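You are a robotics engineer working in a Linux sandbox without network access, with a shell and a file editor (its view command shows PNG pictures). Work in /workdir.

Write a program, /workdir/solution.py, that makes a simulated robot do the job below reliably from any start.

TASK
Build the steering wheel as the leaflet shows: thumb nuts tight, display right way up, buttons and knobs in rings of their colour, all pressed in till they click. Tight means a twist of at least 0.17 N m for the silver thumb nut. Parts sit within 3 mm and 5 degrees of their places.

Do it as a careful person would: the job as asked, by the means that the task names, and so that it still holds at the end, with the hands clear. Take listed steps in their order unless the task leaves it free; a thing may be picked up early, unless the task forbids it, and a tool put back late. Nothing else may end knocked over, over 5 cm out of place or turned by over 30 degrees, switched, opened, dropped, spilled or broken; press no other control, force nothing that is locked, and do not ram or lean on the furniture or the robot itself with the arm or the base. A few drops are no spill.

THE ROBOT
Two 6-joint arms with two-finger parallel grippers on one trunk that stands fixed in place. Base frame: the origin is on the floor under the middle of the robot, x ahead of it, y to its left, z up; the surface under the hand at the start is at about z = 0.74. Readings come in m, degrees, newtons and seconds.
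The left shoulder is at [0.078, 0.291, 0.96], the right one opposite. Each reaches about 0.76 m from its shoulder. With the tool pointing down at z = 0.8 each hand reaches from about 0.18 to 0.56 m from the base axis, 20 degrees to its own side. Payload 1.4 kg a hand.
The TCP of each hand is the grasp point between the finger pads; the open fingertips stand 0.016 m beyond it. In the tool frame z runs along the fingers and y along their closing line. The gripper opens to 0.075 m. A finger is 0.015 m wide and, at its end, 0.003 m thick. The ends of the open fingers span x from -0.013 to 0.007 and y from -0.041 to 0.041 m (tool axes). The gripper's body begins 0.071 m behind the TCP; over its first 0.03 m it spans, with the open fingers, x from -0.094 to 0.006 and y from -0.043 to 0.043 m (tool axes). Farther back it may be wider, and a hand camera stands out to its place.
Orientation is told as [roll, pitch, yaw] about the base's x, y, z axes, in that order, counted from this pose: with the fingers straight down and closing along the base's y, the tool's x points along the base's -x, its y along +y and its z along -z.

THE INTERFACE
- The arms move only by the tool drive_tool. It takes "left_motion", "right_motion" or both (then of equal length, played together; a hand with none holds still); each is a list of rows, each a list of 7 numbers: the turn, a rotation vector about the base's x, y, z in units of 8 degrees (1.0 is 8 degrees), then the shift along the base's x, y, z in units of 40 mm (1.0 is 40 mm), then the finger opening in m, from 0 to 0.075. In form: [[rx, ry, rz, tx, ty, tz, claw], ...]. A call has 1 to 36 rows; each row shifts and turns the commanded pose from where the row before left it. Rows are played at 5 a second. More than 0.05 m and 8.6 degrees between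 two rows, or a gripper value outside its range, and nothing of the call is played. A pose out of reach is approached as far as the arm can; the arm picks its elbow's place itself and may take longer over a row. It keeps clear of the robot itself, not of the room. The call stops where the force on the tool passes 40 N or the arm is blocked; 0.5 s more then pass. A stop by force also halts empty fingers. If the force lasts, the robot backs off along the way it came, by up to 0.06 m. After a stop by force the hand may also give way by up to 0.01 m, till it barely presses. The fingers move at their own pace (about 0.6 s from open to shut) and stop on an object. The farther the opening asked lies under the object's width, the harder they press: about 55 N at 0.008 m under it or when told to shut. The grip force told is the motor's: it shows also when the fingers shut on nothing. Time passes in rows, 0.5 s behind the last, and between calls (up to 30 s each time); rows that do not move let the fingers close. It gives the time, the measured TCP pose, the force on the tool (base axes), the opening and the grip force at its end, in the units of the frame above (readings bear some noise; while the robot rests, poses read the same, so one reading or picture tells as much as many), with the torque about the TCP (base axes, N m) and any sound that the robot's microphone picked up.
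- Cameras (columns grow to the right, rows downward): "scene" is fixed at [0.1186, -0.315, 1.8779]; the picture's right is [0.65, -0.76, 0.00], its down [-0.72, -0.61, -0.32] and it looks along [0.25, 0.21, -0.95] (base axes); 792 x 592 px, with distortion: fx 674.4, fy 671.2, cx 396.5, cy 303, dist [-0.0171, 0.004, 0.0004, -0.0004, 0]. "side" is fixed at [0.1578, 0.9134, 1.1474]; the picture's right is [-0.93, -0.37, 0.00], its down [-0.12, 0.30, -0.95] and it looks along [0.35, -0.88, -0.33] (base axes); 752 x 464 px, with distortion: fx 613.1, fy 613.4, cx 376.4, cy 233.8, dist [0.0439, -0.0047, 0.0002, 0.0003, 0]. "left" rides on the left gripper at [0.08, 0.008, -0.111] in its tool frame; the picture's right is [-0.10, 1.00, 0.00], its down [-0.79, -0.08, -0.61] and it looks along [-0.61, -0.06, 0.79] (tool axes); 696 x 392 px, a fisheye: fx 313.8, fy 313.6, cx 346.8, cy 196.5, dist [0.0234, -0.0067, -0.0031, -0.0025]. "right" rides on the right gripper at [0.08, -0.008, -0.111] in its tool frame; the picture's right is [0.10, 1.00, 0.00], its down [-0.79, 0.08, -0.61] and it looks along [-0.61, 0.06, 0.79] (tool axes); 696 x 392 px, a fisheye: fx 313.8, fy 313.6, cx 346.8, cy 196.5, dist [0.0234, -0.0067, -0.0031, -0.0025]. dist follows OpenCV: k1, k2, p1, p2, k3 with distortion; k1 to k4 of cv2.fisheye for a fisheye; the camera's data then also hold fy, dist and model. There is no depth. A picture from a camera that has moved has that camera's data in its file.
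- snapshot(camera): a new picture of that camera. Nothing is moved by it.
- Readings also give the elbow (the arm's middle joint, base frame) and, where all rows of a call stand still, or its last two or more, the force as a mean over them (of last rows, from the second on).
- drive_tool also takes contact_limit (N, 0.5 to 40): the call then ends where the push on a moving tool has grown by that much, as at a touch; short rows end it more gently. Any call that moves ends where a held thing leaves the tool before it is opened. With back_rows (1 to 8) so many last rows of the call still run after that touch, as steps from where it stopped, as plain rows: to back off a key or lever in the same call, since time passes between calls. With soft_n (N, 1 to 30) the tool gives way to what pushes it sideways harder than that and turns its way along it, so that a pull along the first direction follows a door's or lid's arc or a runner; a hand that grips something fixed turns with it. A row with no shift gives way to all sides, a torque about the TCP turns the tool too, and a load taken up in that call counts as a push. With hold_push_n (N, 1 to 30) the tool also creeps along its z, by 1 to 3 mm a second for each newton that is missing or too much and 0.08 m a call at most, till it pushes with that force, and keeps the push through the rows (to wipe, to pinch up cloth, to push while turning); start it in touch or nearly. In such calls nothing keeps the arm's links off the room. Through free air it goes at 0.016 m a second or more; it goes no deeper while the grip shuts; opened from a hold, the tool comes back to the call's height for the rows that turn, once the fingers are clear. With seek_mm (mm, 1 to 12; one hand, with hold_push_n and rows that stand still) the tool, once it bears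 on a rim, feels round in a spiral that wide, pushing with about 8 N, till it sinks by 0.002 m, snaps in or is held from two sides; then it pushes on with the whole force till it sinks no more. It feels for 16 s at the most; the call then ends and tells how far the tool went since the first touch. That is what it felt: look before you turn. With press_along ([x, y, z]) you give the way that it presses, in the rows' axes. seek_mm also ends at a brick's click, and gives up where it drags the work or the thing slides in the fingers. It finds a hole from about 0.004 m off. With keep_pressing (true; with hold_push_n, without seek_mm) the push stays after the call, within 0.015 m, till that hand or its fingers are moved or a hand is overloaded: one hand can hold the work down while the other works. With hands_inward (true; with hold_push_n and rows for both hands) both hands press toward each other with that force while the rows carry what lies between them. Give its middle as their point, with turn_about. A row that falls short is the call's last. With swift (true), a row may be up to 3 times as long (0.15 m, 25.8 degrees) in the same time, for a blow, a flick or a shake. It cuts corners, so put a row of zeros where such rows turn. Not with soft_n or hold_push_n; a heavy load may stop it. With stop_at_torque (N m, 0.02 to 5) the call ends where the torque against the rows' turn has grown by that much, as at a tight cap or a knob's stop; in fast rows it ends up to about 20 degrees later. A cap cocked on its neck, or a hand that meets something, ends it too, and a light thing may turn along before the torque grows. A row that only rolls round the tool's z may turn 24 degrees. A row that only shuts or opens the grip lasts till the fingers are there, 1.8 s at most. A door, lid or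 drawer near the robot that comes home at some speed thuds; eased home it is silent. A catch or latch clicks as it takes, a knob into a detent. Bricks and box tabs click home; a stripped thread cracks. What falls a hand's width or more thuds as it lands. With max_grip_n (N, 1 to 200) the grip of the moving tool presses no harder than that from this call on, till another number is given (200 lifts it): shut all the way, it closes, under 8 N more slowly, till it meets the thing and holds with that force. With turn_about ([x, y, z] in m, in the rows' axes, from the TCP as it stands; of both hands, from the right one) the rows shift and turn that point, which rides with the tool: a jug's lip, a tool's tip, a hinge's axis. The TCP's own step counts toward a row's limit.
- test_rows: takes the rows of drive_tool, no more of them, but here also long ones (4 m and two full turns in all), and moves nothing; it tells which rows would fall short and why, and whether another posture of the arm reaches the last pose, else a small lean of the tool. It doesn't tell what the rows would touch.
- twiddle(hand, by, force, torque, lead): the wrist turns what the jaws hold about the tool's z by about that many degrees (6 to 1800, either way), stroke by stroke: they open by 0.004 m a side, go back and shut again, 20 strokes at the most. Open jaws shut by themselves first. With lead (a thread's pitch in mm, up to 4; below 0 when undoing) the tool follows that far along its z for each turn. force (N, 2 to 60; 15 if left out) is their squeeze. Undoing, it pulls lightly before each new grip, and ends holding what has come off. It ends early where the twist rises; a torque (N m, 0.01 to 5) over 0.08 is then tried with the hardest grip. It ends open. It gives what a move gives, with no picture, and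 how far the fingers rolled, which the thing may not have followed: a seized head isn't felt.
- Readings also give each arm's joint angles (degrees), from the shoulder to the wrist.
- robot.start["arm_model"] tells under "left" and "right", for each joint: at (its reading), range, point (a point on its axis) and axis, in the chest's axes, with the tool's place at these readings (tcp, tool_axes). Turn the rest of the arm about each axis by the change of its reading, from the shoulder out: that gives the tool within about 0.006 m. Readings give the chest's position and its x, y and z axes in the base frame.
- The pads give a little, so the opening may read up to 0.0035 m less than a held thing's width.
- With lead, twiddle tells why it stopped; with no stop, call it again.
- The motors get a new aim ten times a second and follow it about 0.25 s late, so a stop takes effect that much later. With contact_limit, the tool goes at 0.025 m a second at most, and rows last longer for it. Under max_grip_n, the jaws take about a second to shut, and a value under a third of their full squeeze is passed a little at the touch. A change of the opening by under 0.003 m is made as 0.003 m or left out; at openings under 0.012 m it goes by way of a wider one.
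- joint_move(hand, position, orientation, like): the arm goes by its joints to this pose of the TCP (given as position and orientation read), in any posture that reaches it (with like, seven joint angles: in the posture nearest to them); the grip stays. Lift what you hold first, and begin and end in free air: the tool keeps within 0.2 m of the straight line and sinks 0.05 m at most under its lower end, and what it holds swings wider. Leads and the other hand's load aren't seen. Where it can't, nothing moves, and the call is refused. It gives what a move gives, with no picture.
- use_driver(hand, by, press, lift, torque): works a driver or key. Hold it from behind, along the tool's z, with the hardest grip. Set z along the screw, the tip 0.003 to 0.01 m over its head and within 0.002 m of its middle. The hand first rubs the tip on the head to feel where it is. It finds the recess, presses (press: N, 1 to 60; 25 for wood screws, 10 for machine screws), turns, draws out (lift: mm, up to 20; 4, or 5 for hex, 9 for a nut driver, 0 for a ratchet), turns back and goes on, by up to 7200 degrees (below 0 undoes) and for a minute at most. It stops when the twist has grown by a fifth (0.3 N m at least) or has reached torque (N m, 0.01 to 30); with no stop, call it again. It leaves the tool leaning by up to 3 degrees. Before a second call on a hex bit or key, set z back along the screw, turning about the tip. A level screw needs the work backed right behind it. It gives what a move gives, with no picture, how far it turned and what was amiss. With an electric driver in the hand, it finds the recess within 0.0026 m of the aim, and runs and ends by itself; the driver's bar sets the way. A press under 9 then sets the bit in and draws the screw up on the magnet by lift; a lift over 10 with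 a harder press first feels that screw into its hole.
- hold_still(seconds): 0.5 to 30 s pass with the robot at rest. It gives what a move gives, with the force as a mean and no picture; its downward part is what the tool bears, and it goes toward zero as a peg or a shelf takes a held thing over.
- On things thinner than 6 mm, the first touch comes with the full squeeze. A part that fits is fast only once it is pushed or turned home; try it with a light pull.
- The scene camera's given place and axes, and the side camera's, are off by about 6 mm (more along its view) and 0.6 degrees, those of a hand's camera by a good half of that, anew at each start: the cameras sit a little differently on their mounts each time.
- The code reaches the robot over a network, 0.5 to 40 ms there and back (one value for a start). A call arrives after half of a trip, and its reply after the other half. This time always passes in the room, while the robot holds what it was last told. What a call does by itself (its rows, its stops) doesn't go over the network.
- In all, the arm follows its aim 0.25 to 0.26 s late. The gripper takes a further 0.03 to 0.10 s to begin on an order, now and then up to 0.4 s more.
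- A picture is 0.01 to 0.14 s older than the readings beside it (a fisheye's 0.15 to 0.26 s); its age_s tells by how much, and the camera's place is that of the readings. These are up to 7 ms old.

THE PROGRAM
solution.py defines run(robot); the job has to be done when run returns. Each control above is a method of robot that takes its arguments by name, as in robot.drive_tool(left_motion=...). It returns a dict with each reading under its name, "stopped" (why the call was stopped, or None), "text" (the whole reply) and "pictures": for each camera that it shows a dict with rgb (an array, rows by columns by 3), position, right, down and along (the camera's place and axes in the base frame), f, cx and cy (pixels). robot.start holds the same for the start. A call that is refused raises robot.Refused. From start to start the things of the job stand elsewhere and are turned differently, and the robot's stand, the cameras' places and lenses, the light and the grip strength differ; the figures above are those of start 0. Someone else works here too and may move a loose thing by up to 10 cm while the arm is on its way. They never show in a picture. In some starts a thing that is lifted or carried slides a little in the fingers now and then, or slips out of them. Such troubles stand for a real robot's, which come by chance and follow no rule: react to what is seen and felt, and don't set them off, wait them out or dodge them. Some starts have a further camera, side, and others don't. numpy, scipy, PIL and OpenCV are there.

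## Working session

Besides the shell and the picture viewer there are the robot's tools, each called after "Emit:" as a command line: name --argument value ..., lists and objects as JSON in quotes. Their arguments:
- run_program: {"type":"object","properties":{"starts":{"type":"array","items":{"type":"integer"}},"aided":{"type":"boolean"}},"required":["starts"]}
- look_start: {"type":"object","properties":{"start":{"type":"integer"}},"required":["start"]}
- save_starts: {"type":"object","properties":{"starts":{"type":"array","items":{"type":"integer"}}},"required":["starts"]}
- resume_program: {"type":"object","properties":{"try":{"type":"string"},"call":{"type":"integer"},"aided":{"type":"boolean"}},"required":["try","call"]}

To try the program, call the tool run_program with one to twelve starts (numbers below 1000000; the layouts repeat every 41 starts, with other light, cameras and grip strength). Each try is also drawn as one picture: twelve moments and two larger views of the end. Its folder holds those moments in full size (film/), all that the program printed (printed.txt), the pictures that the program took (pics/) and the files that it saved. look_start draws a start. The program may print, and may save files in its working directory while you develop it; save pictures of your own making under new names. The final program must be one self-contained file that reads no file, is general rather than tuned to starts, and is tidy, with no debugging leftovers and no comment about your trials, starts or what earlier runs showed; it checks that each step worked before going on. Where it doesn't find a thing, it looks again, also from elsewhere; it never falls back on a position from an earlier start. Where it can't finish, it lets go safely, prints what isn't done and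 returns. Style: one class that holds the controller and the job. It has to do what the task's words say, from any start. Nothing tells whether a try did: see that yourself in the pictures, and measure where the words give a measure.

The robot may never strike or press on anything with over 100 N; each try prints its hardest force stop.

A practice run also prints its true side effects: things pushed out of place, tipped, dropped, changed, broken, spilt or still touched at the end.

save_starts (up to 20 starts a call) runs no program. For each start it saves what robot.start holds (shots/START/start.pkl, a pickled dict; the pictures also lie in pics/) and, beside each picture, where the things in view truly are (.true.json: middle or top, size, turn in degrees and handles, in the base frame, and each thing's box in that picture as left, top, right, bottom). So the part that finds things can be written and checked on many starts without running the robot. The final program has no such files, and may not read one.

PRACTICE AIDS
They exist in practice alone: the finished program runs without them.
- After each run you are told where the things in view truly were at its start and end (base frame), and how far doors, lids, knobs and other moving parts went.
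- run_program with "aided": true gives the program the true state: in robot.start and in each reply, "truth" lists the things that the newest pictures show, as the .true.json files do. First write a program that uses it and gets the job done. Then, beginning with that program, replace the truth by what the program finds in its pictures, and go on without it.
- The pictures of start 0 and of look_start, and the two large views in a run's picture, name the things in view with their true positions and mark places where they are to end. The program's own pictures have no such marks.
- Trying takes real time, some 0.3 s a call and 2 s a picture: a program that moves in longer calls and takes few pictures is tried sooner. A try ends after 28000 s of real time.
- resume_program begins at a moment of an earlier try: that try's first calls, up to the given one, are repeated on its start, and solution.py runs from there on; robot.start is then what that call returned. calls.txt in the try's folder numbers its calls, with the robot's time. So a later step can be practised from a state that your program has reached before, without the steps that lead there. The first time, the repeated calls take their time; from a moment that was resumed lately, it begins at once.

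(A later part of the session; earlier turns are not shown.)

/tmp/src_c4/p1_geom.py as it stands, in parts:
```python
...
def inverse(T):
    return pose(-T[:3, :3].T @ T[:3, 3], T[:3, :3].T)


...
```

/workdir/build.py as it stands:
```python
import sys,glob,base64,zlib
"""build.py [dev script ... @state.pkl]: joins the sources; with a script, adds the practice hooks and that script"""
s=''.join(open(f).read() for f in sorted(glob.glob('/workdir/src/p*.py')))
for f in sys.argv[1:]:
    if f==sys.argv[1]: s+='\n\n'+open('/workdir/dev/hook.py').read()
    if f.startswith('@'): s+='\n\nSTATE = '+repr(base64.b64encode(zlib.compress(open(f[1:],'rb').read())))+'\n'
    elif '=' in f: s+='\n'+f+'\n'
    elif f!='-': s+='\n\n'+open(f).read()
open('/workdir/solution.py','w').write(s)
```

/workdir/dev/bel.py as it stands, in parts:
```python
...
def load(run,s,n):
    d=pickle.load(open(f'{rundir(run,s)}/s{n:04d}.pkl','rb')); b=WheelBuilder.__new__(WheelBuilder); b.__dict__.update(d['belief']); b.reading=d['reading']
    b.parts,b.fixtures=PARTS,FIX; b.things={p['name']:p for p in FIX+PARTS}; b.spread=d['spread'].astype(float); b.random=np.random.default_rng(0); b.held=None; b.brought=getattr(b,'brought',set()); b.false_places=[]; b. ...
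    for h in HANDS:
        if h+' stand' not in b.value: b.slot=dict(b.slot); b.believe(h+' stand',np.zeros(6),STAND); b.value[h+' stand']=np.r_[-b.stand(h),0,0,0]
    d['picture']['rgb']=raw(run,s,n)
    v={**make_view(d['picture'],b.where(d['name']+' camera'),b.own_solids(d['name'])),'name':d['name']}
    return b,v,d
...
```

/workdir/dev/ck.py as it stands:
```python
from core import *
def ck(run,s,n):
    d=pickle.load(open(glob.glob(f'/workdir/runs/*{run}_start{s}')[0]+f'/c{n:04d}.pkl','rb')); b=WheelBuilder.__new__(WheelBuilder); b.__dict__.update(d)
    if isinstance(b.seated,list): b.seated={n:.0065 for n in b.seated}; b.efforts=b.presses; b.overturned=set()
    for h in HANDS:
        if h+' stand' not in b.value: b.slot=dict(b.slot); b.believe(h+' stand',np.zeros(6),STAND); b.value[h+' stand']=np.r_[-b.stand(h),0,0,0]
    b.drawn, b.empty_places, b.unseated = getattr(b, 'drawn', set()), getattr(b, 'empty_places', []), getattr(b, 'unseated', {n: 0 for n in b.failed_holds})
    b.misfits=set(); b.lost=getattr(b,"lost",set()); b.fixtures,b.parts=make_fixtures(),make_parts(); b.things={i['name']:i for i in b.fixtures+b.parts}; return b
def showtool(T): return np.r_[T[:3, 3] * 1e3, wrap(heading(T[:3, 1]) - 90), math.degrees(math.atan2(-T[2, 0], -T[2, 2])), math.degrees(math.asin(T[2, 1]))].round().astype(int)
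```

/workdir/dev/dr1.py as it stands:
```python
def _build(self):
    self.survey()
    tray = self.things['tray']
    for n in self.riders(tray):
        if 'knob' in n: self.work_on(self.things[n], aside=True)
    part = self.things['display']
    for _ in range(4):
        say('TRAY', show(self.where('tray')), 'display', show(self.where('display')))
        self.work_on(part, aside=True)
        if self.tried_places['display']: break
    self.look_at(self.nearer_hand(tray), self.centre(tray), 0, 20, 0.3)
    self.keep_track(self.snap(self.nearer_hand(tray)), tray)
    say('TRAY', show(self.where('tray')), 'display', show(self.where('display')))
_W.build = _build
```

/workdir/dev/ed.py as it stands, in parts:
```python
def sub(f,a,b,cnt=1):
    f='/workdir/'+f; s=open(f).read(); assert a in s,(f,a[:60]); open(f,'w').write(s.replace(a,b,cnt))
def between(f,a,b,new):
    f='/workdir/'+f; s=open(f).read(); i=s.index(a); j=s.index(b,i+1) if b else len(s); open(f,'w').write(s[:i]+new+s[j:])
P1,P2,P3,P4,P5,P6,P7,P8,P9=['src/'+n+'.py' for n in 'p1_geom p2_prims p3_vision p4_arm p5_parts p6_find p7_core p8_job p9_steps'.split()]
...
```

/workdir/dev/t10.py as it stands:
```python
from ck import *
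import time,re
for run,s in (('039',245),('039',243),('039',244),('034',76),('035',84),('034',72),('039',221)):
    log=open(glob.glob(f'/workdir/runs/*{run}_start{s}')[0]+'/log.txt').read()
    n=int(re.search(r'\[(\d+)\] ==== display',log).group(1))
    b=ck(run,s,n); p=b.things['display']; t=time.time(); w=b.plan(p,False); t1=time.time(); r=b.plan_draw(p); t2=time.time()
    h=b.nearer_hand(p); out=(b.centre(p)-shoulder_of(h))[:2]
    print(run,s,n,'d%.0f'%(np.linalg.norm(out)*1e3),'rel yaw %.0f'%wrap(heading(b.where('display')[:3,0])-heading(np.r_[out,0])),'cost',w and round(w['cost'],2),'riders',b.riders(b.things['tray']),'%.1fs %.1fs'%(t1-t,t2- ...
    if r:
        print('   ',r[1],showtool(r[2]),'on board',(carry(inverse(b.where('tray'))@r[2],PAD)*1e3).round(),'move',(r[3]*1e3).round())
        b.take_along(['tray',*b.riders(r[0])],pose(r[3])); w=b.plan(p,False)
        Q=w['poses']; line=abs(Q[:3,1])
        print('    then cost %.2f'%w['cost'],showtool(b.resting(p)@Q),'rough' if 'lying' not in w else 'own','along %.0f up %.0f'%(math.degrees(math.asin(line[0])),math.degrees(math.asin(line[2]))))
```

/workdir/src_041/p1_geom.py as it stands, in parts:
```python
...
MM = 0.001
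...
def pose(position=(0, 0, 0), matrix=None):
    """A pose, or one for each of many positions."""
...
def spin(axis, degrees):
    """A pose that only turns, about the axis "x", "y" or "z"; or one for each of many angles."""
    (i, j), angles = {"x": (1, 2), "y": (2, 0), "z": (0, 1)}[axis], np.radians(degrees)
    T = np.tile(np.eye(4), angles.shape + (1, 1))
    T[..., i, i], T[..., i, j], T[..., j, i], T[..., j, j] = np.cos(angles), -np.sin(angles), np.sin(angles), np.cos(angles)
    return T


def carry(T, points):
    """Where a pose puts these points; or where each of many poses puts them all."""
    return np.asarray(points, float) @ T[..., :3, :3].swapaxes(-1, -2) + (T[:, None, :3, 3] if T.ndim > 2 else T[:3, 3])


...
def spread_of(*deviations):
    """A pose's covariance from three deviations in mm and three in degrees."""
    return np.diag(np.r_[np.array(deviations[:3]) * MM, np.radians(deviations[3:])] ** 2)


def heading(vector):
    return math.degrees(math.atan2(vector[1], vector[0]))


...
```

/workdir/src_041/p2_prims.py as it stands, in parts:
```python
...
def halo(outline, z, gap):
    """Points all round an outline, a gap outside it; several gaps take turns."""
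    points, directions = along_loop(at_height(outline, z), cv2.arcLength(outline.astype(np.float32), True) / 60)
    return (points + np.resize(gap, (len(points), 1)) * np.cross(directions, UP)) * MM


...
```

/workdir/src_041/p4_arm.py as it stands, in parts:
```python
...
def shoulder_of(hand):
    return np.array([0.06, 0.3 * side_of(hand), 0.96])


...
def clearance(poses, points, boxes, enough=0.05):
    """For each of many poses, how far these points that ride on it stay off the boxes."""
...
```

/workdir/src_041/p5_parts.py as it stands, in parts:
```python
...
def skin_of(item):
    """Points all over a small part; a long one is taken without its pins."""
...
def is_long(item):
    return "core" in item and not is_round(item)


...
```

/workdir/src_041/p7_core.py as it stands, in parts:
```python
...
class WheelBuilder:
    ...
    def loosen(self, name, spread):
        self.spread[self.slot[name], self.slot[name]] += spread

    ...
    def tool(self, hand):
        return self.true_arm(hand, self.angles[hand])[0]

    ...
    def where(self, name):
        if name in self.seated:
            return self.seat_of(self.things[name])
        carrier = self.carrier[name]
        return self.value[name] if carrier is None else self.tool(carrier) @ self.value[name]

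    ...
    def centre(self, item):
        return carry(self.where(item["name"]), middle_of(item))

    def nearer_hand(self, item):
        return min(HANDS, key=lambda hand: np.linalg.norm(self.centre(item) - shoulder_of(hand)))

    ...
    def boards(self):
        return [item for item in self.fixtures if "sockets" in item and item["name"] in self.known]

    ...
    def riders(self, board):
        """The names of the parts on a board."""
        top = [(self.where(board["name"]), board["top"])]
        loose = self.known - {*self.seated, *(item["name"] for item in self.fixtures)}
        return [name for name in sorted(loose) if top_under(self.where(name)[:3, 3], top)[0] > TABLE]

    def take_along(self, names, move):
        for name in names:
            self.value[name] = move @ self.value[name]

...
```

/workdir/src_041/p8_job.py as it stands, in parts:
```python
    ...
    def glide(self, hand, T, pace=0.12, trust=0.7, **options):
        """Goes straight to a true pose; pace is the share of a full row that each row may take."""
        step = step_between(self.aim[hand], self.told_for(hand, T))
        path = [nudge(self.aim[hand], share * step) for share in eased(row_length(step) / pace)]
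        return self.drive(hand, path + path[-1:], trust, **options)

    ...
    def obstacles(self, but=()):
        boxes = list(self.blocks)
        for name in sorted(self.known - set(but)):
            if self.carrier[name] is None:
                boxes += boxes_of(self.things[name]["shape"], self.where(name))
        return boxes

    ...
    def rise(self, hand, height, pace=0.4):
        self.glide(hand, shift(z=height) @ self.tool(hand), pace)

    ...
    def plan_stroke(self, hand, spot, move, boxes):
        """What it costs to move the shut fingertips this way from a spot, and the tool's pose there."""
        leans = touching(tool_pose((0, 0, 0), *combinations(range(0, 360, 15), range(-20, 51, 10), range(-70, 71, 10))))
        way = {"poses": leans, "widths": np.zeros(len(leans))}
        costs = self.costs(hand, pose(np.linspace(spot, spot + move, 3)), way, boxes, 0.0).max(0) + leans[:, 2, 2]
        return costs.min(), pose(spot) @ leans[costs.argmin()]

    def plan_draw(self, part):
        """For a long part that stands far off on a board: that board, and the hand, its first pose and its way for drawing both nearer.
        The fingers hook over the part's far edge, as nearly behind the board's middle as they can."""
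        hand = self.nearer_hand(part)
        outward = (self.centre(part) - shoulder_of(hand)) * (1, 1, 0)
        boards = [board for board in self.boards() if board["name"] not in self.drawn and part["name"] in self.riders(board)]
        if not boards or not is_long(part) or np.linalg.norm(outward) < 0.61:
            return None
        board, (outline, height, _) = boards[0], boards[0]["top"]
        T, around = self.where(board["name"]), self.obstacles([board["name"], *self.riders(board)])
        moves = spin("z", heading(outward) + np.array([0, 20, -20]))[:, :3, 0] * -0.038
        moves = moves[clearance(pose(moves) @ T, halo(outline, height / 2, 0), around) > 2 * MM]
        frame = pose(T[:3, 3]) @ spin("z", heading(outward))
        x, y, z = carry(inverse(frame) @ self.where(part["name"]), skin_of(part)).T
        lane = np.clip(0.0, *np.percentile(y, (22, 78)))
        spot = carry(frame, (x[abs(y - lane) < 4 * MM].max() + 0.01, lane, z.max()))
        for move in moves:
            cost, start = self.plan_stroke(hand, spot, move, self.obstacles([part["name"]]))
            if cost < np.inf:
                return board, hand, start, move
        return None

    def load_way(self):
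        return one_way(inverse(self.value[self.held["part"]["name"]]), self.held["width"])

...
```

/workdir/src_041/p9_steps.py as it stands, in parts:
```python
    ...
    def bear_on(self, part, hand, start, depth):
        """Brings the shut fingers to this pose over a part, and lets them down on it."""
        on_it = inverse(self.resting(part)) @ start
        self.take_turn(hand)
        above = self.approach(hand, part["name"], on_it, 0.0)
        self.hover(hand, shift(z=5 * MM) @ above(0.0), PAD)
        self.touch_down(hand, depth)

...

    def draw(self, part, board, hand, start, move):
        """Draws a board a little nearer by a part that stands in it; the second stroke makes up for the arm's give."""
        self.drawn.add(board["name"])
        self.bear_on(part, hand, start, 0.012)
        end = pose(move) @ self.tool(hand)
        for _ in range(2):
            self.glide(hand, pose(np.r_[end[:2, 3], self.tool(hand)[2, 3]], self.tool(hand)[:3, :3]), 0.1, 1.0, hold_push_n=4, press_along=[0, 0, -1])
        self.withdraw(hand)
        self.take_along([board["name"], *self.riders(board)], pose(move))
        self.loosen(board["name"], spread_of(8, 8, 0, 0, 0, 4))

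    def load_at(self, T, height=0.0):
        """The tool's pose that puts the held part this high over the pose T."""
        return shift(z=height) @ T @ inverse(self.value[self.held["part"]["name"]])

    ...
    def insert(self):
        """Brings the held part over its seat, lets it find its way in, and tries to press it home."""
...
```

```bash
cd /workdir; cat src/p7_core.py
```

```text
# ---------------------------------------------------------------- the controller and the job

PLAY, PLAY_MEMORY, BACKLASH = math.radians(0.35), math.radians(60), math.radians(0.12)
DETOUR = 0.7
TOUR = ((-51, 0.27, -40), (-45, 0.36, 0), (-35, 0.58, 0), (0, 0.55, 0), (30, 0.4, 0), (-8, 0.38, 0), (10, 0.19, 70))  # angle, reach, yaw
OFFSETS, STAND = np.diag(np.radians([0.5, 0.5, 0.5, 4, 1.7, 2]) ** 2), spread_of(2.5, 2.5, 2.5, 0, 0, 0)
FIT_NOISE = spread_of(0.25, 0.25, 0.25, 0.12, 0.12, 0.12)
SLIDE = spread_of(4, 0.7, 4, 2, 9, 3)


def lever(point, origin):
    """Turns a step about origin into the same step about point."""
    matrix = np.eye(6)
    matrix[:3, 3:] = np.cross(np.eye(3), point - origin).T
    return matrix


def upright(T):
    U, _, V = np.linalg.svd(T[:3, :3])
    return pose(T[:3, 3], U @ V)


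def eased(length):
    """The shares of a way of this length after each row; no row goes farther than 1, and the first and last go less."""
    count = 1
    while True:
        speeds = np.minimum(np.minimum(np.arange(1, count + 1) / 2.0, np.arange(count, 0, -1) / 4.0), 1.0)
        if speeds.sum() >= length:
            return np.cumsum(speeds) / speeds.sum()
        count += 1


def row_length(step):
    return max(np.linalg.norm(step[:3]) / 0.04, math.degrees(np.linalg.norm(step[3:])) / 8, 1e-6)


def count_near(places, point):
    return sum(np.linalg.norm(place - point) < 0.035 for place in places)


class Trouble(Exception):
    """A step did not come off."""


class WheelBuilder:
    """Keeps one Kalman filter over the arms' errors, the cameras' mounts and the things' poses, and does the job."""

    def __init__(self, robot):
        self.robot, self.reading = robot, robot.start
        self.fixtures, self.parts = make_fixtures(), make_parts()
        self.things = {item["name"]: item for item in self.fixtures + self.parts}
        self.known, self.seated, self.done, self.efforts, self.blocks = set(), {}, [], [], []
        self.parked, self.calibrated, self.brought, self.clicked = set(), set(), set(), set()
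        self.overturned, self.misfits, self.lost, self.drawn = set(), set(), set(), set()
        self.bare = np.zeros(GRID.shape[:2], bool)
        self.failed_holds, self.tried_places = ({name: [] for name in self.things} for _ in range(2))
        self.false_places, self.empty_places = [], []
        self.patience, self.unseated = dict.fromkeys(self.things, 20), dict.fromkeys(self.things, 0)
        self.held, self.random = None, np.random.default_rng(0)
        self.opening = {hand: min(max(self.reading[hand + "_grip_width"], 0.0), WIDE_OPEN) for hand in HANDS}
        self.value, self.carrier, self.slot, self.spread = {}, {}, {}, np.zeros((0, 0))
        self.told_mount, self.angles, self.aim = {}, {}, {}
        for hand in HANDS:
            told = told_tool(self.reading, hand)
            self.angles[hand], self.aim[hand] = arm_angles(hand, told), told
            self.told_mount[hand] = inverse(told) @ upright(told_camera(self.reading["pictures"][hand]))
            self.believe(hand + " offset", np.radians([0, 0, 0.6, 0, 0, 0]), OFFSETS)
            self.believe(hand + " stand", np.r_[-1.5 * MM * UP, 0, 0, 0], STAND)
            self.believe(hand + " play", np.zeros(6), np.eye(6) * PLAY ** 2)
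            self.believe(hand + " camera", self.told_mount[hand], spread_of(3.5, 2.5, 4, 0.3, 0.3, 0.3), hand)
            self.believe(hand + " fingers", np.eye(4), spread_of(0.1, 0.1, 0.1, 0.05, 0.05, 0.05), hand)

    # ------------------------------------------------------------ what is believed

    def believe(self, name, value, spread, carrier=None, anchor=None):
        """Starts afresh on six unknowns: joint errors, or a pose in the room or in the carrier's tool frame.
        A pose with an anchor is known against that one."""
        if name not in self.slot:
            self.slot[name] = slice(len(self.spread), len(self.spread) + 6)
            self.spread = np.pad(self.spread, (0, 6))
        rows = self.sensitivity(anchor, value[:3, 3]) if anchor else np.zeros((6, len(self.spread)))
        slot, shared = self.slot[name], rows @ self.spread
        self.spread[slot, :], self.spread[:, slot] = shared, shared.T
        self.spread[slot, slot] = shared @ rows.T + spread
        self.value[name], self.carrier[name] = value, carrier

    def loosen(self, name, spread):
        self.spread[self.slot[name], self.slot[name]] += spread

    def joint_error(self, hand):
        return self.value[hand + " offset"] + self.value[hand + " play"]

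    def stand(self, hand):
        """How far an arm is shifted: its joints' offsets turn the tool, but leave it in place amid its reach."""
        read, true = arm_pose(hand, MIDDLE_ANGLES + np.outer((0, 1), self.value[hand + " offset"]))[0][:, :3, 3]
        return self.value[hand + " stand"][:3] + read - true

    def true_arm(self, hand, angles):
        return arm_pose(hand, angles + self.joint_error(hand), self.stand(hand))

    def read_angles(self, hand, poses):
        """What the joints read when the tool truly is at these poses."""
        return arm_angles(hand, poses, self.stand(hand)) - self.joint_error(hand)

    def tool(self, hand):
        return self.true_arm(hand, self.angles[hand])[0]

    def base(self):
        """The thing that the seats are measured from."""
        return "wheel plate" if "wheel plate" in self.seated else "jig"

    def seat_of(self, part):
        return self.value[self.base()] @ inverse(self.things[self.base()].get("seat", np.eye(4))) @ part["seat"]

    def where(self, name):
        if name in self.seated:
            return self.seat_of(self.things[name])
        carrier = self.carrier[name]
        return self.value[name] if carrier is None else self.tool(carrier) @ self.value[name]

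    def resting(self, part):
        """Where a part is, also a loose nut that only looks the right way up; a round part that lies is taken to have its x downward."""
        T = self.where(part["name"]) @ (NUT_OVERTURNED if part["name"] in self.overturned - self.misfits else np.eye(4))
        return T @ spin("z", heading(-T[2, :2]) * lies(part, T))

    def centre(self, item):
        return carry(self.where(item["name"]), middle_of(item))

    def nearer_hand(self, item):
        return min(HANDS, key=lambda hand: np.linalg.norm(self.centre(item) - shoulder_of(hand)))

    def sensitivity(self, name, point):
        """How all the unknowns move a point that rides on this pose."""
        rows, carrier = np.zeros((6, len(self.spread))), self.carrier[name]
        frame = np.eye(3)
        if carrier is not None:
            tool, axes = self.true_arm(carrier, self.angles[carrier])
            middle, middle_axes = self.true_arm(carrier, MIDDLE_ANGLES)
            rows[:, self.slot[carrier + " offset"]] = rows[:, self.slot[carrier + " play"]] = joint_effects(axes, point)
            rows[:3, self.slot[carrier + " offset"]] -= joint_effects(middle_axes, middle[:3, 3])[:3]
            rows[:3, self.slot[carrier + " stand"]] = np.eye(3, 6)
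            frame = tool[:3, :3]
        rows[:, self.slot[name]] = lever(point, self.where(name)[:3, 3]) @ np.kron(np.eye(2), frame)
        return rows

    def take_reading(self, reply):
        self.reading, heard = reply, str(reply.get("heard"))
        for hand in HANDS:
            self.follow(hand, told_tool(reply, hand))
        if "pop" in heard:
            self.clicked -= self.under_the_fingers()
        elif "snap" in heard or "click" in heard:
            self.clicked |= self.under_the_fingers()

    def under_the_fingers(self):
        """The part that a sound came from: a snap is one going home, and a pop one coming loose again."""
        pads = np.array([carry(self.tool(hand), PAD) for hand in HANDS])
        gaps = {part["name"]: np.linalg.norm(carry(self.seat_of(part), corners_of(part["shape"]))[:, None] - pads, axis=2).min()
                for part in self.parts if part["kind"] in CLICKING and part["name"] in self.brought}
        return {name for name, gap in gaps.items() if gap == min(gaps.values()) < 0.04}

    def follow(self, hand, told):
        """The arm is now read at this pose; the farther it went, the less is known of the play in its joints."""
        angles = arm_angles(hand, told)
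        moved = np.maximum(abs(angles - self.angles[hand]) - math.radians(0.1), 0.0)
        kept, slot = math.exp(-np.linalg.norm(moved) / PLAY_MEMORY), self.slot[hand + " play"]
        self.value[hand + " play"] = self.value[hand + " play"] * kept
        self.spread[slot, :] *= kept
        self.spread[:, slot] *= kept
        self.loosen(hand + " play", np.diag((1 - kept ** 2) * PLAY ** 2 + np.minimum(moved, BACKLASH) ** 2))
        self.angles[hand] = angles

    # ------------------------------------------------------------ measuring in pictures

    def settle(self, seconds):
        self.take_reading(self.robot.hold_still(seconds=seconds))

    def snap(self, camera):
        if camera in HANDS and self.angles[camera][2] < math.radians(-35):
            self.settle(0.7)
        picture = self.robot.snapshot(camera=camera)["pictures"][camera]
        if camera in HANDS:
            self.follow(camera, upright(told_camera(picture)) @ inverse(self.told_mount[camera]))
        elif camera + " camera" not in self.value:
            self.believe(camera + " camera", upright(told_camera(picture)), spread_of(7, 7, 10, 0.6, 0.6, 0.6))
        return {**make_view(picture, self.where(camera + " camera"), self.own_solids(camera)), "name": camera}

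    def own_solids(self, camera):
        """The parts of the robot that may stand in a camera's way."""
        solids = list(SHELF)
        for hand in HANDS:
            tool, axes = self.true_arm(hand, self.angles[hand])
            solids += moved_shape(tool, gripper_solids(self.reading[hand + "_grip_width"]))
            if hand != camera:
                solids += link_solids(axes) + moved_shape(tool, [prism(rectangle(-94, 103, -45, 45), -190, -90)])
        return solids

    def things_screens(self, but=None):
        return [planes for name in sorted(self.known - {but}) for planes in screens_of(self.things[name]["shape"], self.where(name))]

    def screens(self, view, but=None):
        """The planes of the solids that may hide a thing from a view's camera."""
        own = [] if but == view["name"] + " fingers" else self.own_solids(view["name"])
        return [body["planes"] for body in own] + self.things_screens(but)

    def relation(self, view, name):
        """How the unknowns move a thing against a view's camera, and the covariance of that."""
        point = self.where(name)[:3, 3]
        rows = self.sensitivity(name, point) - self.sensitivity(view["name"] + " camera", point)
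        return rows, rows @ self.spread @ rows.T + spread_of(0.05, 0.05, 0.05, 0.02, 0.02, 0.02)

    def measure(self, view, name, shape=None, tries=0):
        """Fits a thing's edges to a view within what is known of it, beginning there and at so many random poses around."""
        T, view["camera"] = self.where(name), self.where(view["name"] + " camera")
        (rows, doubt), screens = self.relation(view, name), self.screens(view, name)
        distance = np.linalg.norm(T[:3, 3] - view["camera"][:3, 3])
        reach = int(np.clip(2.5 * math.sqrt(np.trace(doubt[:3, :3])) * view["picture"]["f"] / distance, 5, 26))
        starts = [nudge(T, step) for step in [np.zeros(6), *self.random.multivariate_normal(np.zeros(6), doubt, tries)]]
        fits = [fit_shape(view, shape or shape_at(self.things[name], T), T, doubt, screens, reach, start) for start in starts]
        most = max(fit["count"] for fit in fits)
        for fit in fits:
            step, whole = step_between(T, fit["pose"]), min(fit["count"] / (0.85 * most), 1.0) if fit["count"] >= 20 else 0.0
            fit.update(rows=rows, doubt=doubt, step=step, merit=fit["share"] * whole - 0.004 * step @ np.linalg.solve(doubt, step))
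        return max(fits, key=lambda fit: fit["merit"])

    def accept(self, fit):
        """Lets a fit correct all that is believed."""
        rows, doubt, information = fit["rows"], fit["doubt"], fit["information"]
        tempered = np.linalg.solve(np.eye(6) + information @ FIT_NOISE, information)
        surprise = np.linalg.solve(np.eye(6) + information @ FIT_NOISE, (inverse(doubt) + information) @ fit["step"])
        damping, gain = inverse(np.eye(6) + tempered @ doubt), self.spread @ rows.T
        change = gain @ damping @ surprise
        self.spread = self.spread - gain @ damping @ tempered @ gain.T
        self.spread = (self.spread + self.spread.T) / 2
        for name, slot in self.slot.items():
            value = self.value[name]
            self.value[name] = value + change[slot] if value.ndim == 1 else nudge(value, change[slot])

    def observe(self, view, name, slack=np.zeros((6, 6)), least=0.45, shape=None):
        """Measures a thing, which may have moved by the slack. If enough of it shows, believes the result and gives its merit."""
        fit = self.measure(view, name, shape)
        if fit["merit"] < 0.85 and fit["count"]:
            self.loosen(name, slack)
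            wider = self.measure(view, name, shape, 12)
            small = name in self.things and is_round(self.things[name]) and self.carrier[name]
            if wider["merit"] > (max(fit["merit"] + 0.2, 0.82) if small else max(fit["merit"] + 0.08, least)):
                fit = wider
            else:
                self.loosen(name, -slack)
        if fit["merit"] <= least:
            return 0.0
        self.accept(fit)
        return fit["merit"]

    def see(self, hand, name):
        """Measures a thing with a hand's camera; if it does not show, once more when the arm has come to rest."""
        if self.observe(self.snap(hand), name):
            return True
        self.settle(1.0)
        self.loosen(hand + " play", np.eye(6) * PLAY ** 2)
        return self.observe(self.snap(hand), name, least=0.6) > 0

    # ------------------------------------------------------------ finding things

    def tops(self, part):
        """The level tops that a part may lie on: those of loose plates only if it has gone astray."""
        names = [name for name in sorted(self.known - {part["name"]})
                 if name in self.seated or "seat" not in self.things[name] or part["name"] in self.lost]
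        return [(self.where(name), self.things[name]["top"]) for name in names if "top" in self.things[name] and self.where(name)[2, 2] > 0.99]

    def decoys(self, look):
        """Solids on which something else looks like this: the leaflet's pictures, and rings like a nut or an overturned button."""
        shapes = {"leaflet": self.things["leaflet"]["shape"], "wheel plate": RING_DISCS * look.get("like_a_ring", False)}
        return [planes for name in sorted(self.known & set(shapes)) for planes in screens_of(shapes[name], self.where(name))]

    def boards(self):
        return [item for item in self.fixtures if "sockets" in item and item["name"] in self.known]

    def sockets(self, item):
        """Where a part may stand in holes: on a board, or at its seat once it has been brought there."""
        places = [self.where(board["name"]) @ T for board in self.boards() for kind, T in board["sockets"] if kind == item.get("kind")]
        return places + ([self.seat_of(item) @ shift(z=item["proud"] / 2)] if item["name"] in self.brought else [])

    def candidates(self, view, item, near=None):
        """The poses that a thing may have in a view, each with a score for its colours and its edges."""
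        view["camera"] = self.where(view["name"] + " camera")
        screens, found = self.screens(view, item["name"]), []
        tops = self.tops(item) if "seat" in item else ()
        for look, sockets in [(item, self.sockets(item))] + ([(item["second look"], ())] if "second look" in item else []):
            for option in sightings(view, look, tops, sockets, near, self.decoys(look)):
                rivals = sum(other["rest"] == option["rest"] and other["item"] is look for other in found)
                if (len(found) < 10 or rivals < 3) and not is_hidden(option, screens):
                    found.append(with_edges(option, screens, 10 if near else 6))
        found.sort(key=lambda option: -option["score"])
        if item["name"] in self.lost and not is_round(item) and found and found[0]["share"] < 0.75:
            starts = found[:4] + [{**found[0], "pose": self.where(item["name"])}] * bool(near)
            found += [with_edges(leaning(option, self.random), screens, 10 if near else 6) for option in starts]
        return found

    def discount(self, sighting):
        """Below 1 where the fingers have failed before, unless the thing shows plainly, and for a part that has proved not to sit."""
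        name, centre = sighting["item"]["name"], centre_of(sighting)
        holds = [hold[:3, 3] for _, hold in self.failed_holds[name]]
        failures = 0.7 ** count_near(self.false_places, centre) * 0.8 ** count_near(holds, centre)
        unseated = min(self.unseated[name], 2) * (sighting["rest"] == IN_SOCKET)
        return failures ** np.clip((0.95 - sighting["score"]) / 0.3, 0.15, 1.0) * 0.75 ** unseated

    def credit(self, sighting, overview):
        """A sighting's score, less if it is partly covered or not to be trusted, or if the view from above speaks against it."""
        view, item = sighting["view"], sighting["item"]
        shown = seen_at(view, view["open"], carry(sighting["pose"], item["halo"])).mean() if "core" in item else 1.0
        credit = sighting["score"] * (0.4 + 0.6 * shown) * self.discount(sighting)
        credit *= 0.7 ** count_near(self.empty_places, centre_of(sighting))
        if item["name"] in self.lost and view is not overview:
            points, colour, _ = item["paint"][0]
            points, near = carry(sighting["pose"], points), cv2.dilate(colours_of(overview)[colour], np.ones((9, 9)))
            covered = np.any([hidden(overview["camera"][:3, 3], points, planes, 2 * MM) for planes in self.things_screens()], axis=0)
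            credit *= 1 - 0.6 * (seen_at(overview, overview["open"] * (1 - near), points) * ~covered).mean()
        return credit

    def spot(self, view, overview, items, earlier):
        """Looks for these things in a view, the large ones first, and believes the best of these sightings and the earlier ones."""
        self.known -= {item["name"] for item in items}
        chosen = {}
        for _, group in itertools.groupby(items, lambda item: (item.get("kind") is None, item.get("kind") == "plate")):
            options, taken = [], []
            for item in group:
                kept = [{**earlier[item["name"]], "pose": self.where(item["name"])}] if item["name"] in earlier else []
                if not kept or kept[0]["credit"] < item["clear"]:
                    options += [{**option, "credit": self.credit(option, overview)} for option in self.candidates(view, item) if option["score"] > 0.4]
                options += kept
            for option in sorted(options, key=lambda option: -option["credit"]):
                name, apart = option["item"]["name"], all(np.linalg.norm(centre_of(option) - place) > 0.028 for place in taken)
                if name not in chosen and apart and not is_hidden(option, self.things_screens()):
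                    if option["view"] is view:
                        self.note(view, option)
                    self.known.add(name)
                    chosen[name] = option
                    taken.append(centre_of(option))
        return chosen

    def forget(self, part, place):
        """The part is not at this place, where it was seen."""
        self.known.discard(part["name"])
        self.lost.add(part["name"])
        self.empty_places.append(place)

    def note(self, view, sighting):
        name, leans = sighting["item"]["name"], sighting["rest"] == LEANING
        tilt = 9 if leans or lies(sighting["item"], sighting["pose"]) else 0.2
        if sighting["item"].get("kind") == "nut" and name in self.value and sighting["pose"][:3, 2] @ self.where(name)[:3, 2] < -0.7:
            self.overturned ^= {name}
        self.believe(name, sighting["pose"], spread_of(25, 25, 8 if leans else 0.4, tilt, tilt, 9))
        self.known.add(name)
        rows, doubt = self.relation(view, name)
        firm = sighting["information"] + inverse(spread_of(3, 3, 3, 30, 30, 30))
        self.accept({"rows": rows, "doubt": doubt, "information": firm, "step": np.zeros(6)})

    def look_at(self, hand, target, yaw=0.0, pitch=10.0, distance=0.2):
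        """A view of a point from the hand's camera, taken as nearly from this way and distance as the arm can."""
        yaws, pitches, distances = combinations(range(-120, 121, 15), range(-20, 61, 10), distance * np.array([1, 1.2, 1.5, 2]))
        leans = tool_pose((0, 0, 0), heading(target - shoulder_of(hand)) + yaws, pitches)
        cameras = leans @ self.value[hand + " camera"]
        poses = pose(target - unit(cameras[:, :3, 2] - 0.25 * cameras[:, :3, 1]) * distances[:, None] - cameras[:, :3, 3]) @ leans
        ease = self.ease(hand, shift(z=-0.02) @ poses, WIDE_OPEN, self.obstacles())
        eyes, solids = (poses @ self.value[hand + " camera"])[:, :3, 3], self.things_screens()
        covered = sum(hidden(target, eyes, planes, margin) for planes in solids for margin in (0.0, 0.02))
        covered += 3 * is_behind_shelf(eyes, target)
        cost = 3.0 * covered + ((yaws - yaw) / 40) ** 2 + ((pitches - pitch) / 35) ** 2 + ((distances - distance) / 0.08) ** 2
        cost += 100 * np.maximum(0.5 - ease, 0)
        self.opening[hand] = WIDE_OPEN
        if ease[cost.argmin()] > 0:
            self.travel(hand, poses[cost.argmin()])
        return self.snap(hand)

    def take_turn(self, hand):
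        """Makes room for this hand and, the first time, learns its errors from several views of the work."""
        self.park(other(hand))
        if hand not in self.calibrated and "jig" in self.known:
            middle = (0, -0.025, 0.03) if self.base() == "jig" else (0, 0, 0.085)
            for yaw, pitch, distance in ((0, 0, 0.3), (45, 20, 0.24), (80, -10, 0.28), (0, 35, 0.22), (-45, 20, 0.24), (-80, -10, 0.26)):
                view = self.look_at(hand, carry(self.where("jig"), middle), yaw, pitch, distance)
                self.observe(view, hand + " fingers", least=0.3, shape=finger_edges(self.reading[hand + "_grip_width"]))
                if self.observe(view, self.base()):
                    self.calibrated.add(hand)

    def distrust(self, hand):
        """Has this hand learn its errors anew."""
        self.calibrated.discard(hand)
        self.loosen(hand + " offset", 0.2 * OFFSETS)
        self.loosen(hand + " stand", STAND)

    def views_of_the_bench(self):
        """Views that show the whole bench between them: from above with the arms aside, then under the wheel and all round."""
        for hand in HANDS:
            self.park(hand)
        yield self.snap("scene")
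        for hand, ahead in itertools.product(HANDS, (0.065, -0.02) * ("wheel plate" in self.seated)):
            self.take_turn(hand)
            yield self.look_at(hand, carry(self.where("jig"), (-0.1 * side_of(hand), ahead, 0)), -70 * side_of(hand), 25, 0.22)
        for hand, (angle, reach, yaw) in itertools.product(HANDS, TOUR):
            self.take_turn(hand)
            target = shoulder_of(hand) * (1, 1, 0) + carry(spin("z", angle * side_of(hand)), (reach, 0, TABLE))
            yield self.look_at(hand, target, yaw * side_of(hand), 0, 0.33)
            if angle == 0:
                yield self.snap("scene")

    def search(self, items):
        """Looks all over the bench until each of these things has shown clearly."""
        self.known -= {item["name"] for item in items}
        best, overview = {}, None
        for view in self.views_of_the_bench():
            overview = view if view["name"] == "scene" else overview
            best = self.spot(view, overview, items, best)
            if view is overview:
                bench = (seen_at(view, colours_of(view)["bench"], GRID) > 0.5).astype(np.uint8)
                self.bare |= cv2.morphologyEx(bench, cv2.MORPH_CLOSE, np.ones((25, 25))) > 0
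            if all(item["name"] in best and best[item["name"]]["credit"] >= item["clear"] for item in items):
                return

    def riders(self, board):
        """The names of the parts on a board."""
        top = [(self.where(board["name"]), board["top"])]
        loose = self.known - {*self.seated, *(item["name"] for item in self.fixtures)}
        return [name for name in sorted(loose) if top_under(self.where(name)[:3, 3], top)[0] > TABLE]

    def take_along(self, names, move):
        for name in names:
            self.value[name] = move @ self.value[name]

    def keep_track(self, view, item):
        """Measures a thing that parts stand in; a loose board that does not show where it was may have been moved, and they with it."""
        if not self.observe(view, item["name"], least=0.6) and "sockets" in item:
            T, riders = self.where(item["name"]), self.riders(item)
            options = [option for option in self.candidates(view, item, (T[:3, 3], 0.1)) if option["pose"][:3, 0] @ T[:3, 0] > 0.5]
            best = max(options, key=lambda option: option["score"], default=None)
            if best and min(best["score"], best["share"]) > 0.6:
                self.note(view, best)
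                self.take_along(riders, self.where(item["name"]) @ inverse(T))

    def inspect(self, hand, part):
        """Looks closely at a part until two views agree on it, and at what is around it."""
        name, target = part["name"], self.centre(part)
        distance = 0.19 + np.linalg.norm(corners_of(part["shape"]), axis=1).max()
        polls = [[{"pose": self.where(name), "score": 0.15}]]
        self.known.discard(name)

        def votes(option):
            return [max((other["score"] for other in poll if alike(part, other["pose"], option["pose"])), default=0.0) for poll in polls]

        for yaw in (40, -40, 0, 80):
            view = self.look_at(hand, target, yaw, 10, distance)
            for item in self.boards() + [self.things[self.base()]]:
                if np.linalg.norm(self.centre(item) - target) < 0.2:
                    self.keep_track(view, item)
            polls.append([{**option, "score": option["score"] * self.discount(option)} for option in self.candidates(view, part, (target, 0.13))
                          if option["share"] >= 0.45 * (part["kind"] in CLICKING)])
            best = max(polls[-1], key=lambda option: sum(votes(option)) + option["score"] / 10, default={"score": 0.0})
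            if best["score"] > 0.4:
                if not (name in self.known and alike(part, best["pose"], self.where(name)) and self.observe(view, name)):
                    self.note(view, best)
                target = self.centre(part)
                rival = max((sum(votes(option)) for option in polls[-1] if option["rest"] != best["rest"]
                             and not alike(part, option["pose"], best["pose"])), default=0.0)
                if sum(vote > 0.4 for vote in votes(best)) > 1 and (name not in self.lost or rival < sum(votes(best)) - 0.25):
                    break
        if name not in self.known:
            self.forget(part, target)
            raise Trouble(f"the {name} is not where it was")
        if (self.failed_holds[name] or name in self.lost) and not is_round(part):
            self.observe(view, name, spread_of(3, 3, 4, 12, 12, 5), least=0.7)
        for item in self.parts:
            if item["name"] in self.known - {name, *self.seated} and np.linalg.norm(self.centre(item) - target) < 0.07:
                self.observe(view, item["name"], least=0.6)
```

```bash
cd /workdir; grep -n "drawn" dev/*.py src/*.py | cut -c1-220; python - <<'E'
import sys; sys.path.insert(0,'dev')
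from ed import *
sub(P7,"""        self.overturned, self.misfits, self.lost, self.drawn = set(), set(), set(), set()
""","""        self.overturned, self.misfits, self.lost, self.drawn = set(), set(), set(), {}
""")
between(P8,"    def plan_draw(self, part):","    def load_way(self):",'''    def plan_draw(self, part):
        """For a long part that stands far off on a board: that board, and the hand, its first pose and its way for drawing both nearer.
        The fingers hook over the part's far edge, as nearly behind the board's middle as they can."""
        hand = self.nearer_hand(part)
        outward = (self.centre(part) - shoulder_of(hand)) * (1, 1, 0)
        board = next((board for board in self.boards() if part["name"] in self.riders(board)), None)
        if board is None or not is_long(part) or np.linalg.norm(outward) < 0.61:
            return None
        T, around = self.where(board["name"]), self.obstacles([board["name"], *self.riders(board)])
        length = LONGEST_DRAW - np.linalg.norm(T[:3, 3] - self.drawn.get(board["name"], T[:3, 3]))
        moves, (outline, height, _) = spin("z", heading(outward) + np.array([0, 20, -20]))[:, :3, 0] * -length, board["top"]
        moves = moves[clearance(pose(moves) @ T, halo(outline, height / 2, 0), around) > 2 * MM]
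        frame = pose(T[:3, 3]) @ spin("z", heading(outward))
        x, y, z = carry(inverse(frame) @ self.where(part["name"]), skin_of(part)).T
        lane = np.clip(0.0, *np.percentile(y, (22, 78)))
        spot = carry(frame, (x[abs(y - lane) < 4 * MM].max() + 0.01, lane, z.max()))
        for move in moves if length > 0.012 else ():
            cost, start = self.plan_stroke(hand, spot, move, self.obstacles([part["name"]]))
            if cost < np.inf:
                return board, hand, start, move
        return None

''')
between(P9,"    def draw(self, part, board, hand, start, move):","    def load_at(self, T",'''    def draw(self, part, board, hand, start, move):
        """Draws a board a little nearer by a part that stands in it; the second stroke makes up for the arm's give."""
        self.drawn.setdefault(board["name"], self.where(board["name"])[:3, 3])
        self.bear_on(part, hand, start, 0.012)
        x, y, _ = self.tool(hand)[:3, 3] + move
        for _ in range(2):
            T = self.tool(hand)
            self.glide(hand, pose((x, y, T[2, 3]), T[:3, :3]), 0.1, 1.0, hold_push_n=4, press_along=[0, 0, -1])
        self.rise(hand, 0.03, 0.2)
        self.take_along([board["name"], *self.riders(board)], pose(move))
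        self.loosen(board["name"], spread_of(8, 8, 0, 0, 0, 4))

''')
sub(P7,"DETOUR = 0.7\n","DETOUR, LONGEST_DRAW = 0.7, 0.044\n")
E
sed -n 1,30p src/p1_geom.py; cat dev/ed.py
```

```text
dev/bel.py:13:    b.parts,b.fixtures=PARTS,FIX; b.things={p['name']:p for p in FIX+PARTS}; b.spread=d['spread'].astype(float); b.random=np.random.default_rng(0); b.held=None; b.brought=getattr(b,'brought',set()); b.false
dev/ck.py:7:    b.drawn, b.empty_places, b.unseated = getattr(b, 'drawn', set()), getattr(b, 'empty_places', []), getattr(b, 'unseated', {n: 0 for n in b.failed_holds})
dev/hook.py:136:    b.drawn, b.empty_places, b.unseated = getattr(b, 'drawn', set()), getattr(b, 'empty_places', []), getattr(b, 'unseated', {n: 0 for n in b.failed_holds})
src/p7_core.py:56:        self.overturned, self.misfits, self.lost, self.drawn = set(), set(), set(), set()
src/p8_job.py:328:        boards = [board for board in self.boards() if board["name"] not in self.drawn and part["name"] in self.riders(board)]
src/p9_steps.py:116:        self.drawn.add(board["name"])
"""Builds the steering wheel of the leaflet with two soft arms and their hand cameras."""
import itertools
import math

import cv2
import numpy as np
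from numpy.linalg import inv as inverse
from scipy.spatial import ConvexHull
from scipy.spatial.transform import Rotation

MM = 0.001
UP = np.array([0.0, 0.0, 1.0])
HANDS = ("left", "right")


# ---------------------------------------------------------------- poses

def turn(vector):
    """The rotation matrix of a rotation vector in radians."""
    return cv2.Rodrigues(np.asarray(vector, float).reshape(3, 1))[0]


def turn_of(matrix):
    return Rotation.from_matrix(matrix[:3, :3]).as_rotvec()


def pose(position=(0, 0, 0), matrix=None):
    """A pose, or one for each of many positions."""
    result = np.tile(np.eye(4), np.shape(position)[:-1] + (1, 1))
    result[..., :3, 3] = position
def sub(f,a,b,cnt=1):
    f='/workdir/'+f; s=open(f).read(); assert a in s,(f,a[:60]); open(f,'w').write(s.replace(a,b,cnt))
def between(f,a,b,new):
    f='/workdir/'+f; s=open(f).read(); i=s.index(a); j=s.index(b,i+1) if b else len(s); open(f,'w').write(s[:i]+new+s[j:])
P1,P2,P3,P4,P5,P6,P7,P8,P9=['src/'+n+'.py' for n in 'p1_geom p2_prims p3_vision p4_arm p5_parts p6_find p7_core p8_job p9_steps'.split()]
HOOK='dev/hook.py'
```

```bash
cd /workdir; sed -i "s/getattr(b, 'drawn', set())/dict(getattr(b, 'drawn', None) or {})/" dev/ck.py dev/hook.py; sed -i "s/b.drawn=set()/b.drawn={}/; s/getattr(b,'drawn',set())/{}/" dev/bel.py; grep -o "drawn.\{0,40\}" dev/bel.py; cd dev; python t10.py 2>&1 | tail -8 | cut -c1-200; cd ..; python build.py dev/dr1.py MAXFAIL=10 MAXCALLS=400; rm -rf runs/040_*/pics runs/034_*/pics runs/035_*/pics; du -sh /workdir
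```

```text
drawn={}; b.empty_places=[]; b.unseated={n:0 
    right [ 720 -352  781 -105    0   40] on board [57. 63. 35.] move [-43. -11.  -0.]
    then cost 3.39 [ 654 -374  774  -65   40   10] own along 8 up 10
034 76 479 d648 rel yaw -58 cost 3.55 riders ['display'] 2.9s 0.1s
    right [ 727 -345  782   75   10  -40] on board [54. 64. 35.] move [-44.   4.  -0.]
    then cost 2.84 [ 660 -355  769  -60   44    4] rough along 3 up 4
035 84 1100 d585 rel yaw -100 cost 3.17 riders ['display'] 1.8s 0.0s
034 72 881 d587 rel yaw -67 cost 2.05 riders ['display'] 1.7s 0.0s
039 221 941 d547 rel yaw -88 cost 2.74 riders ['display'] 1.5s 0.0s
5.7G	/workdir
```

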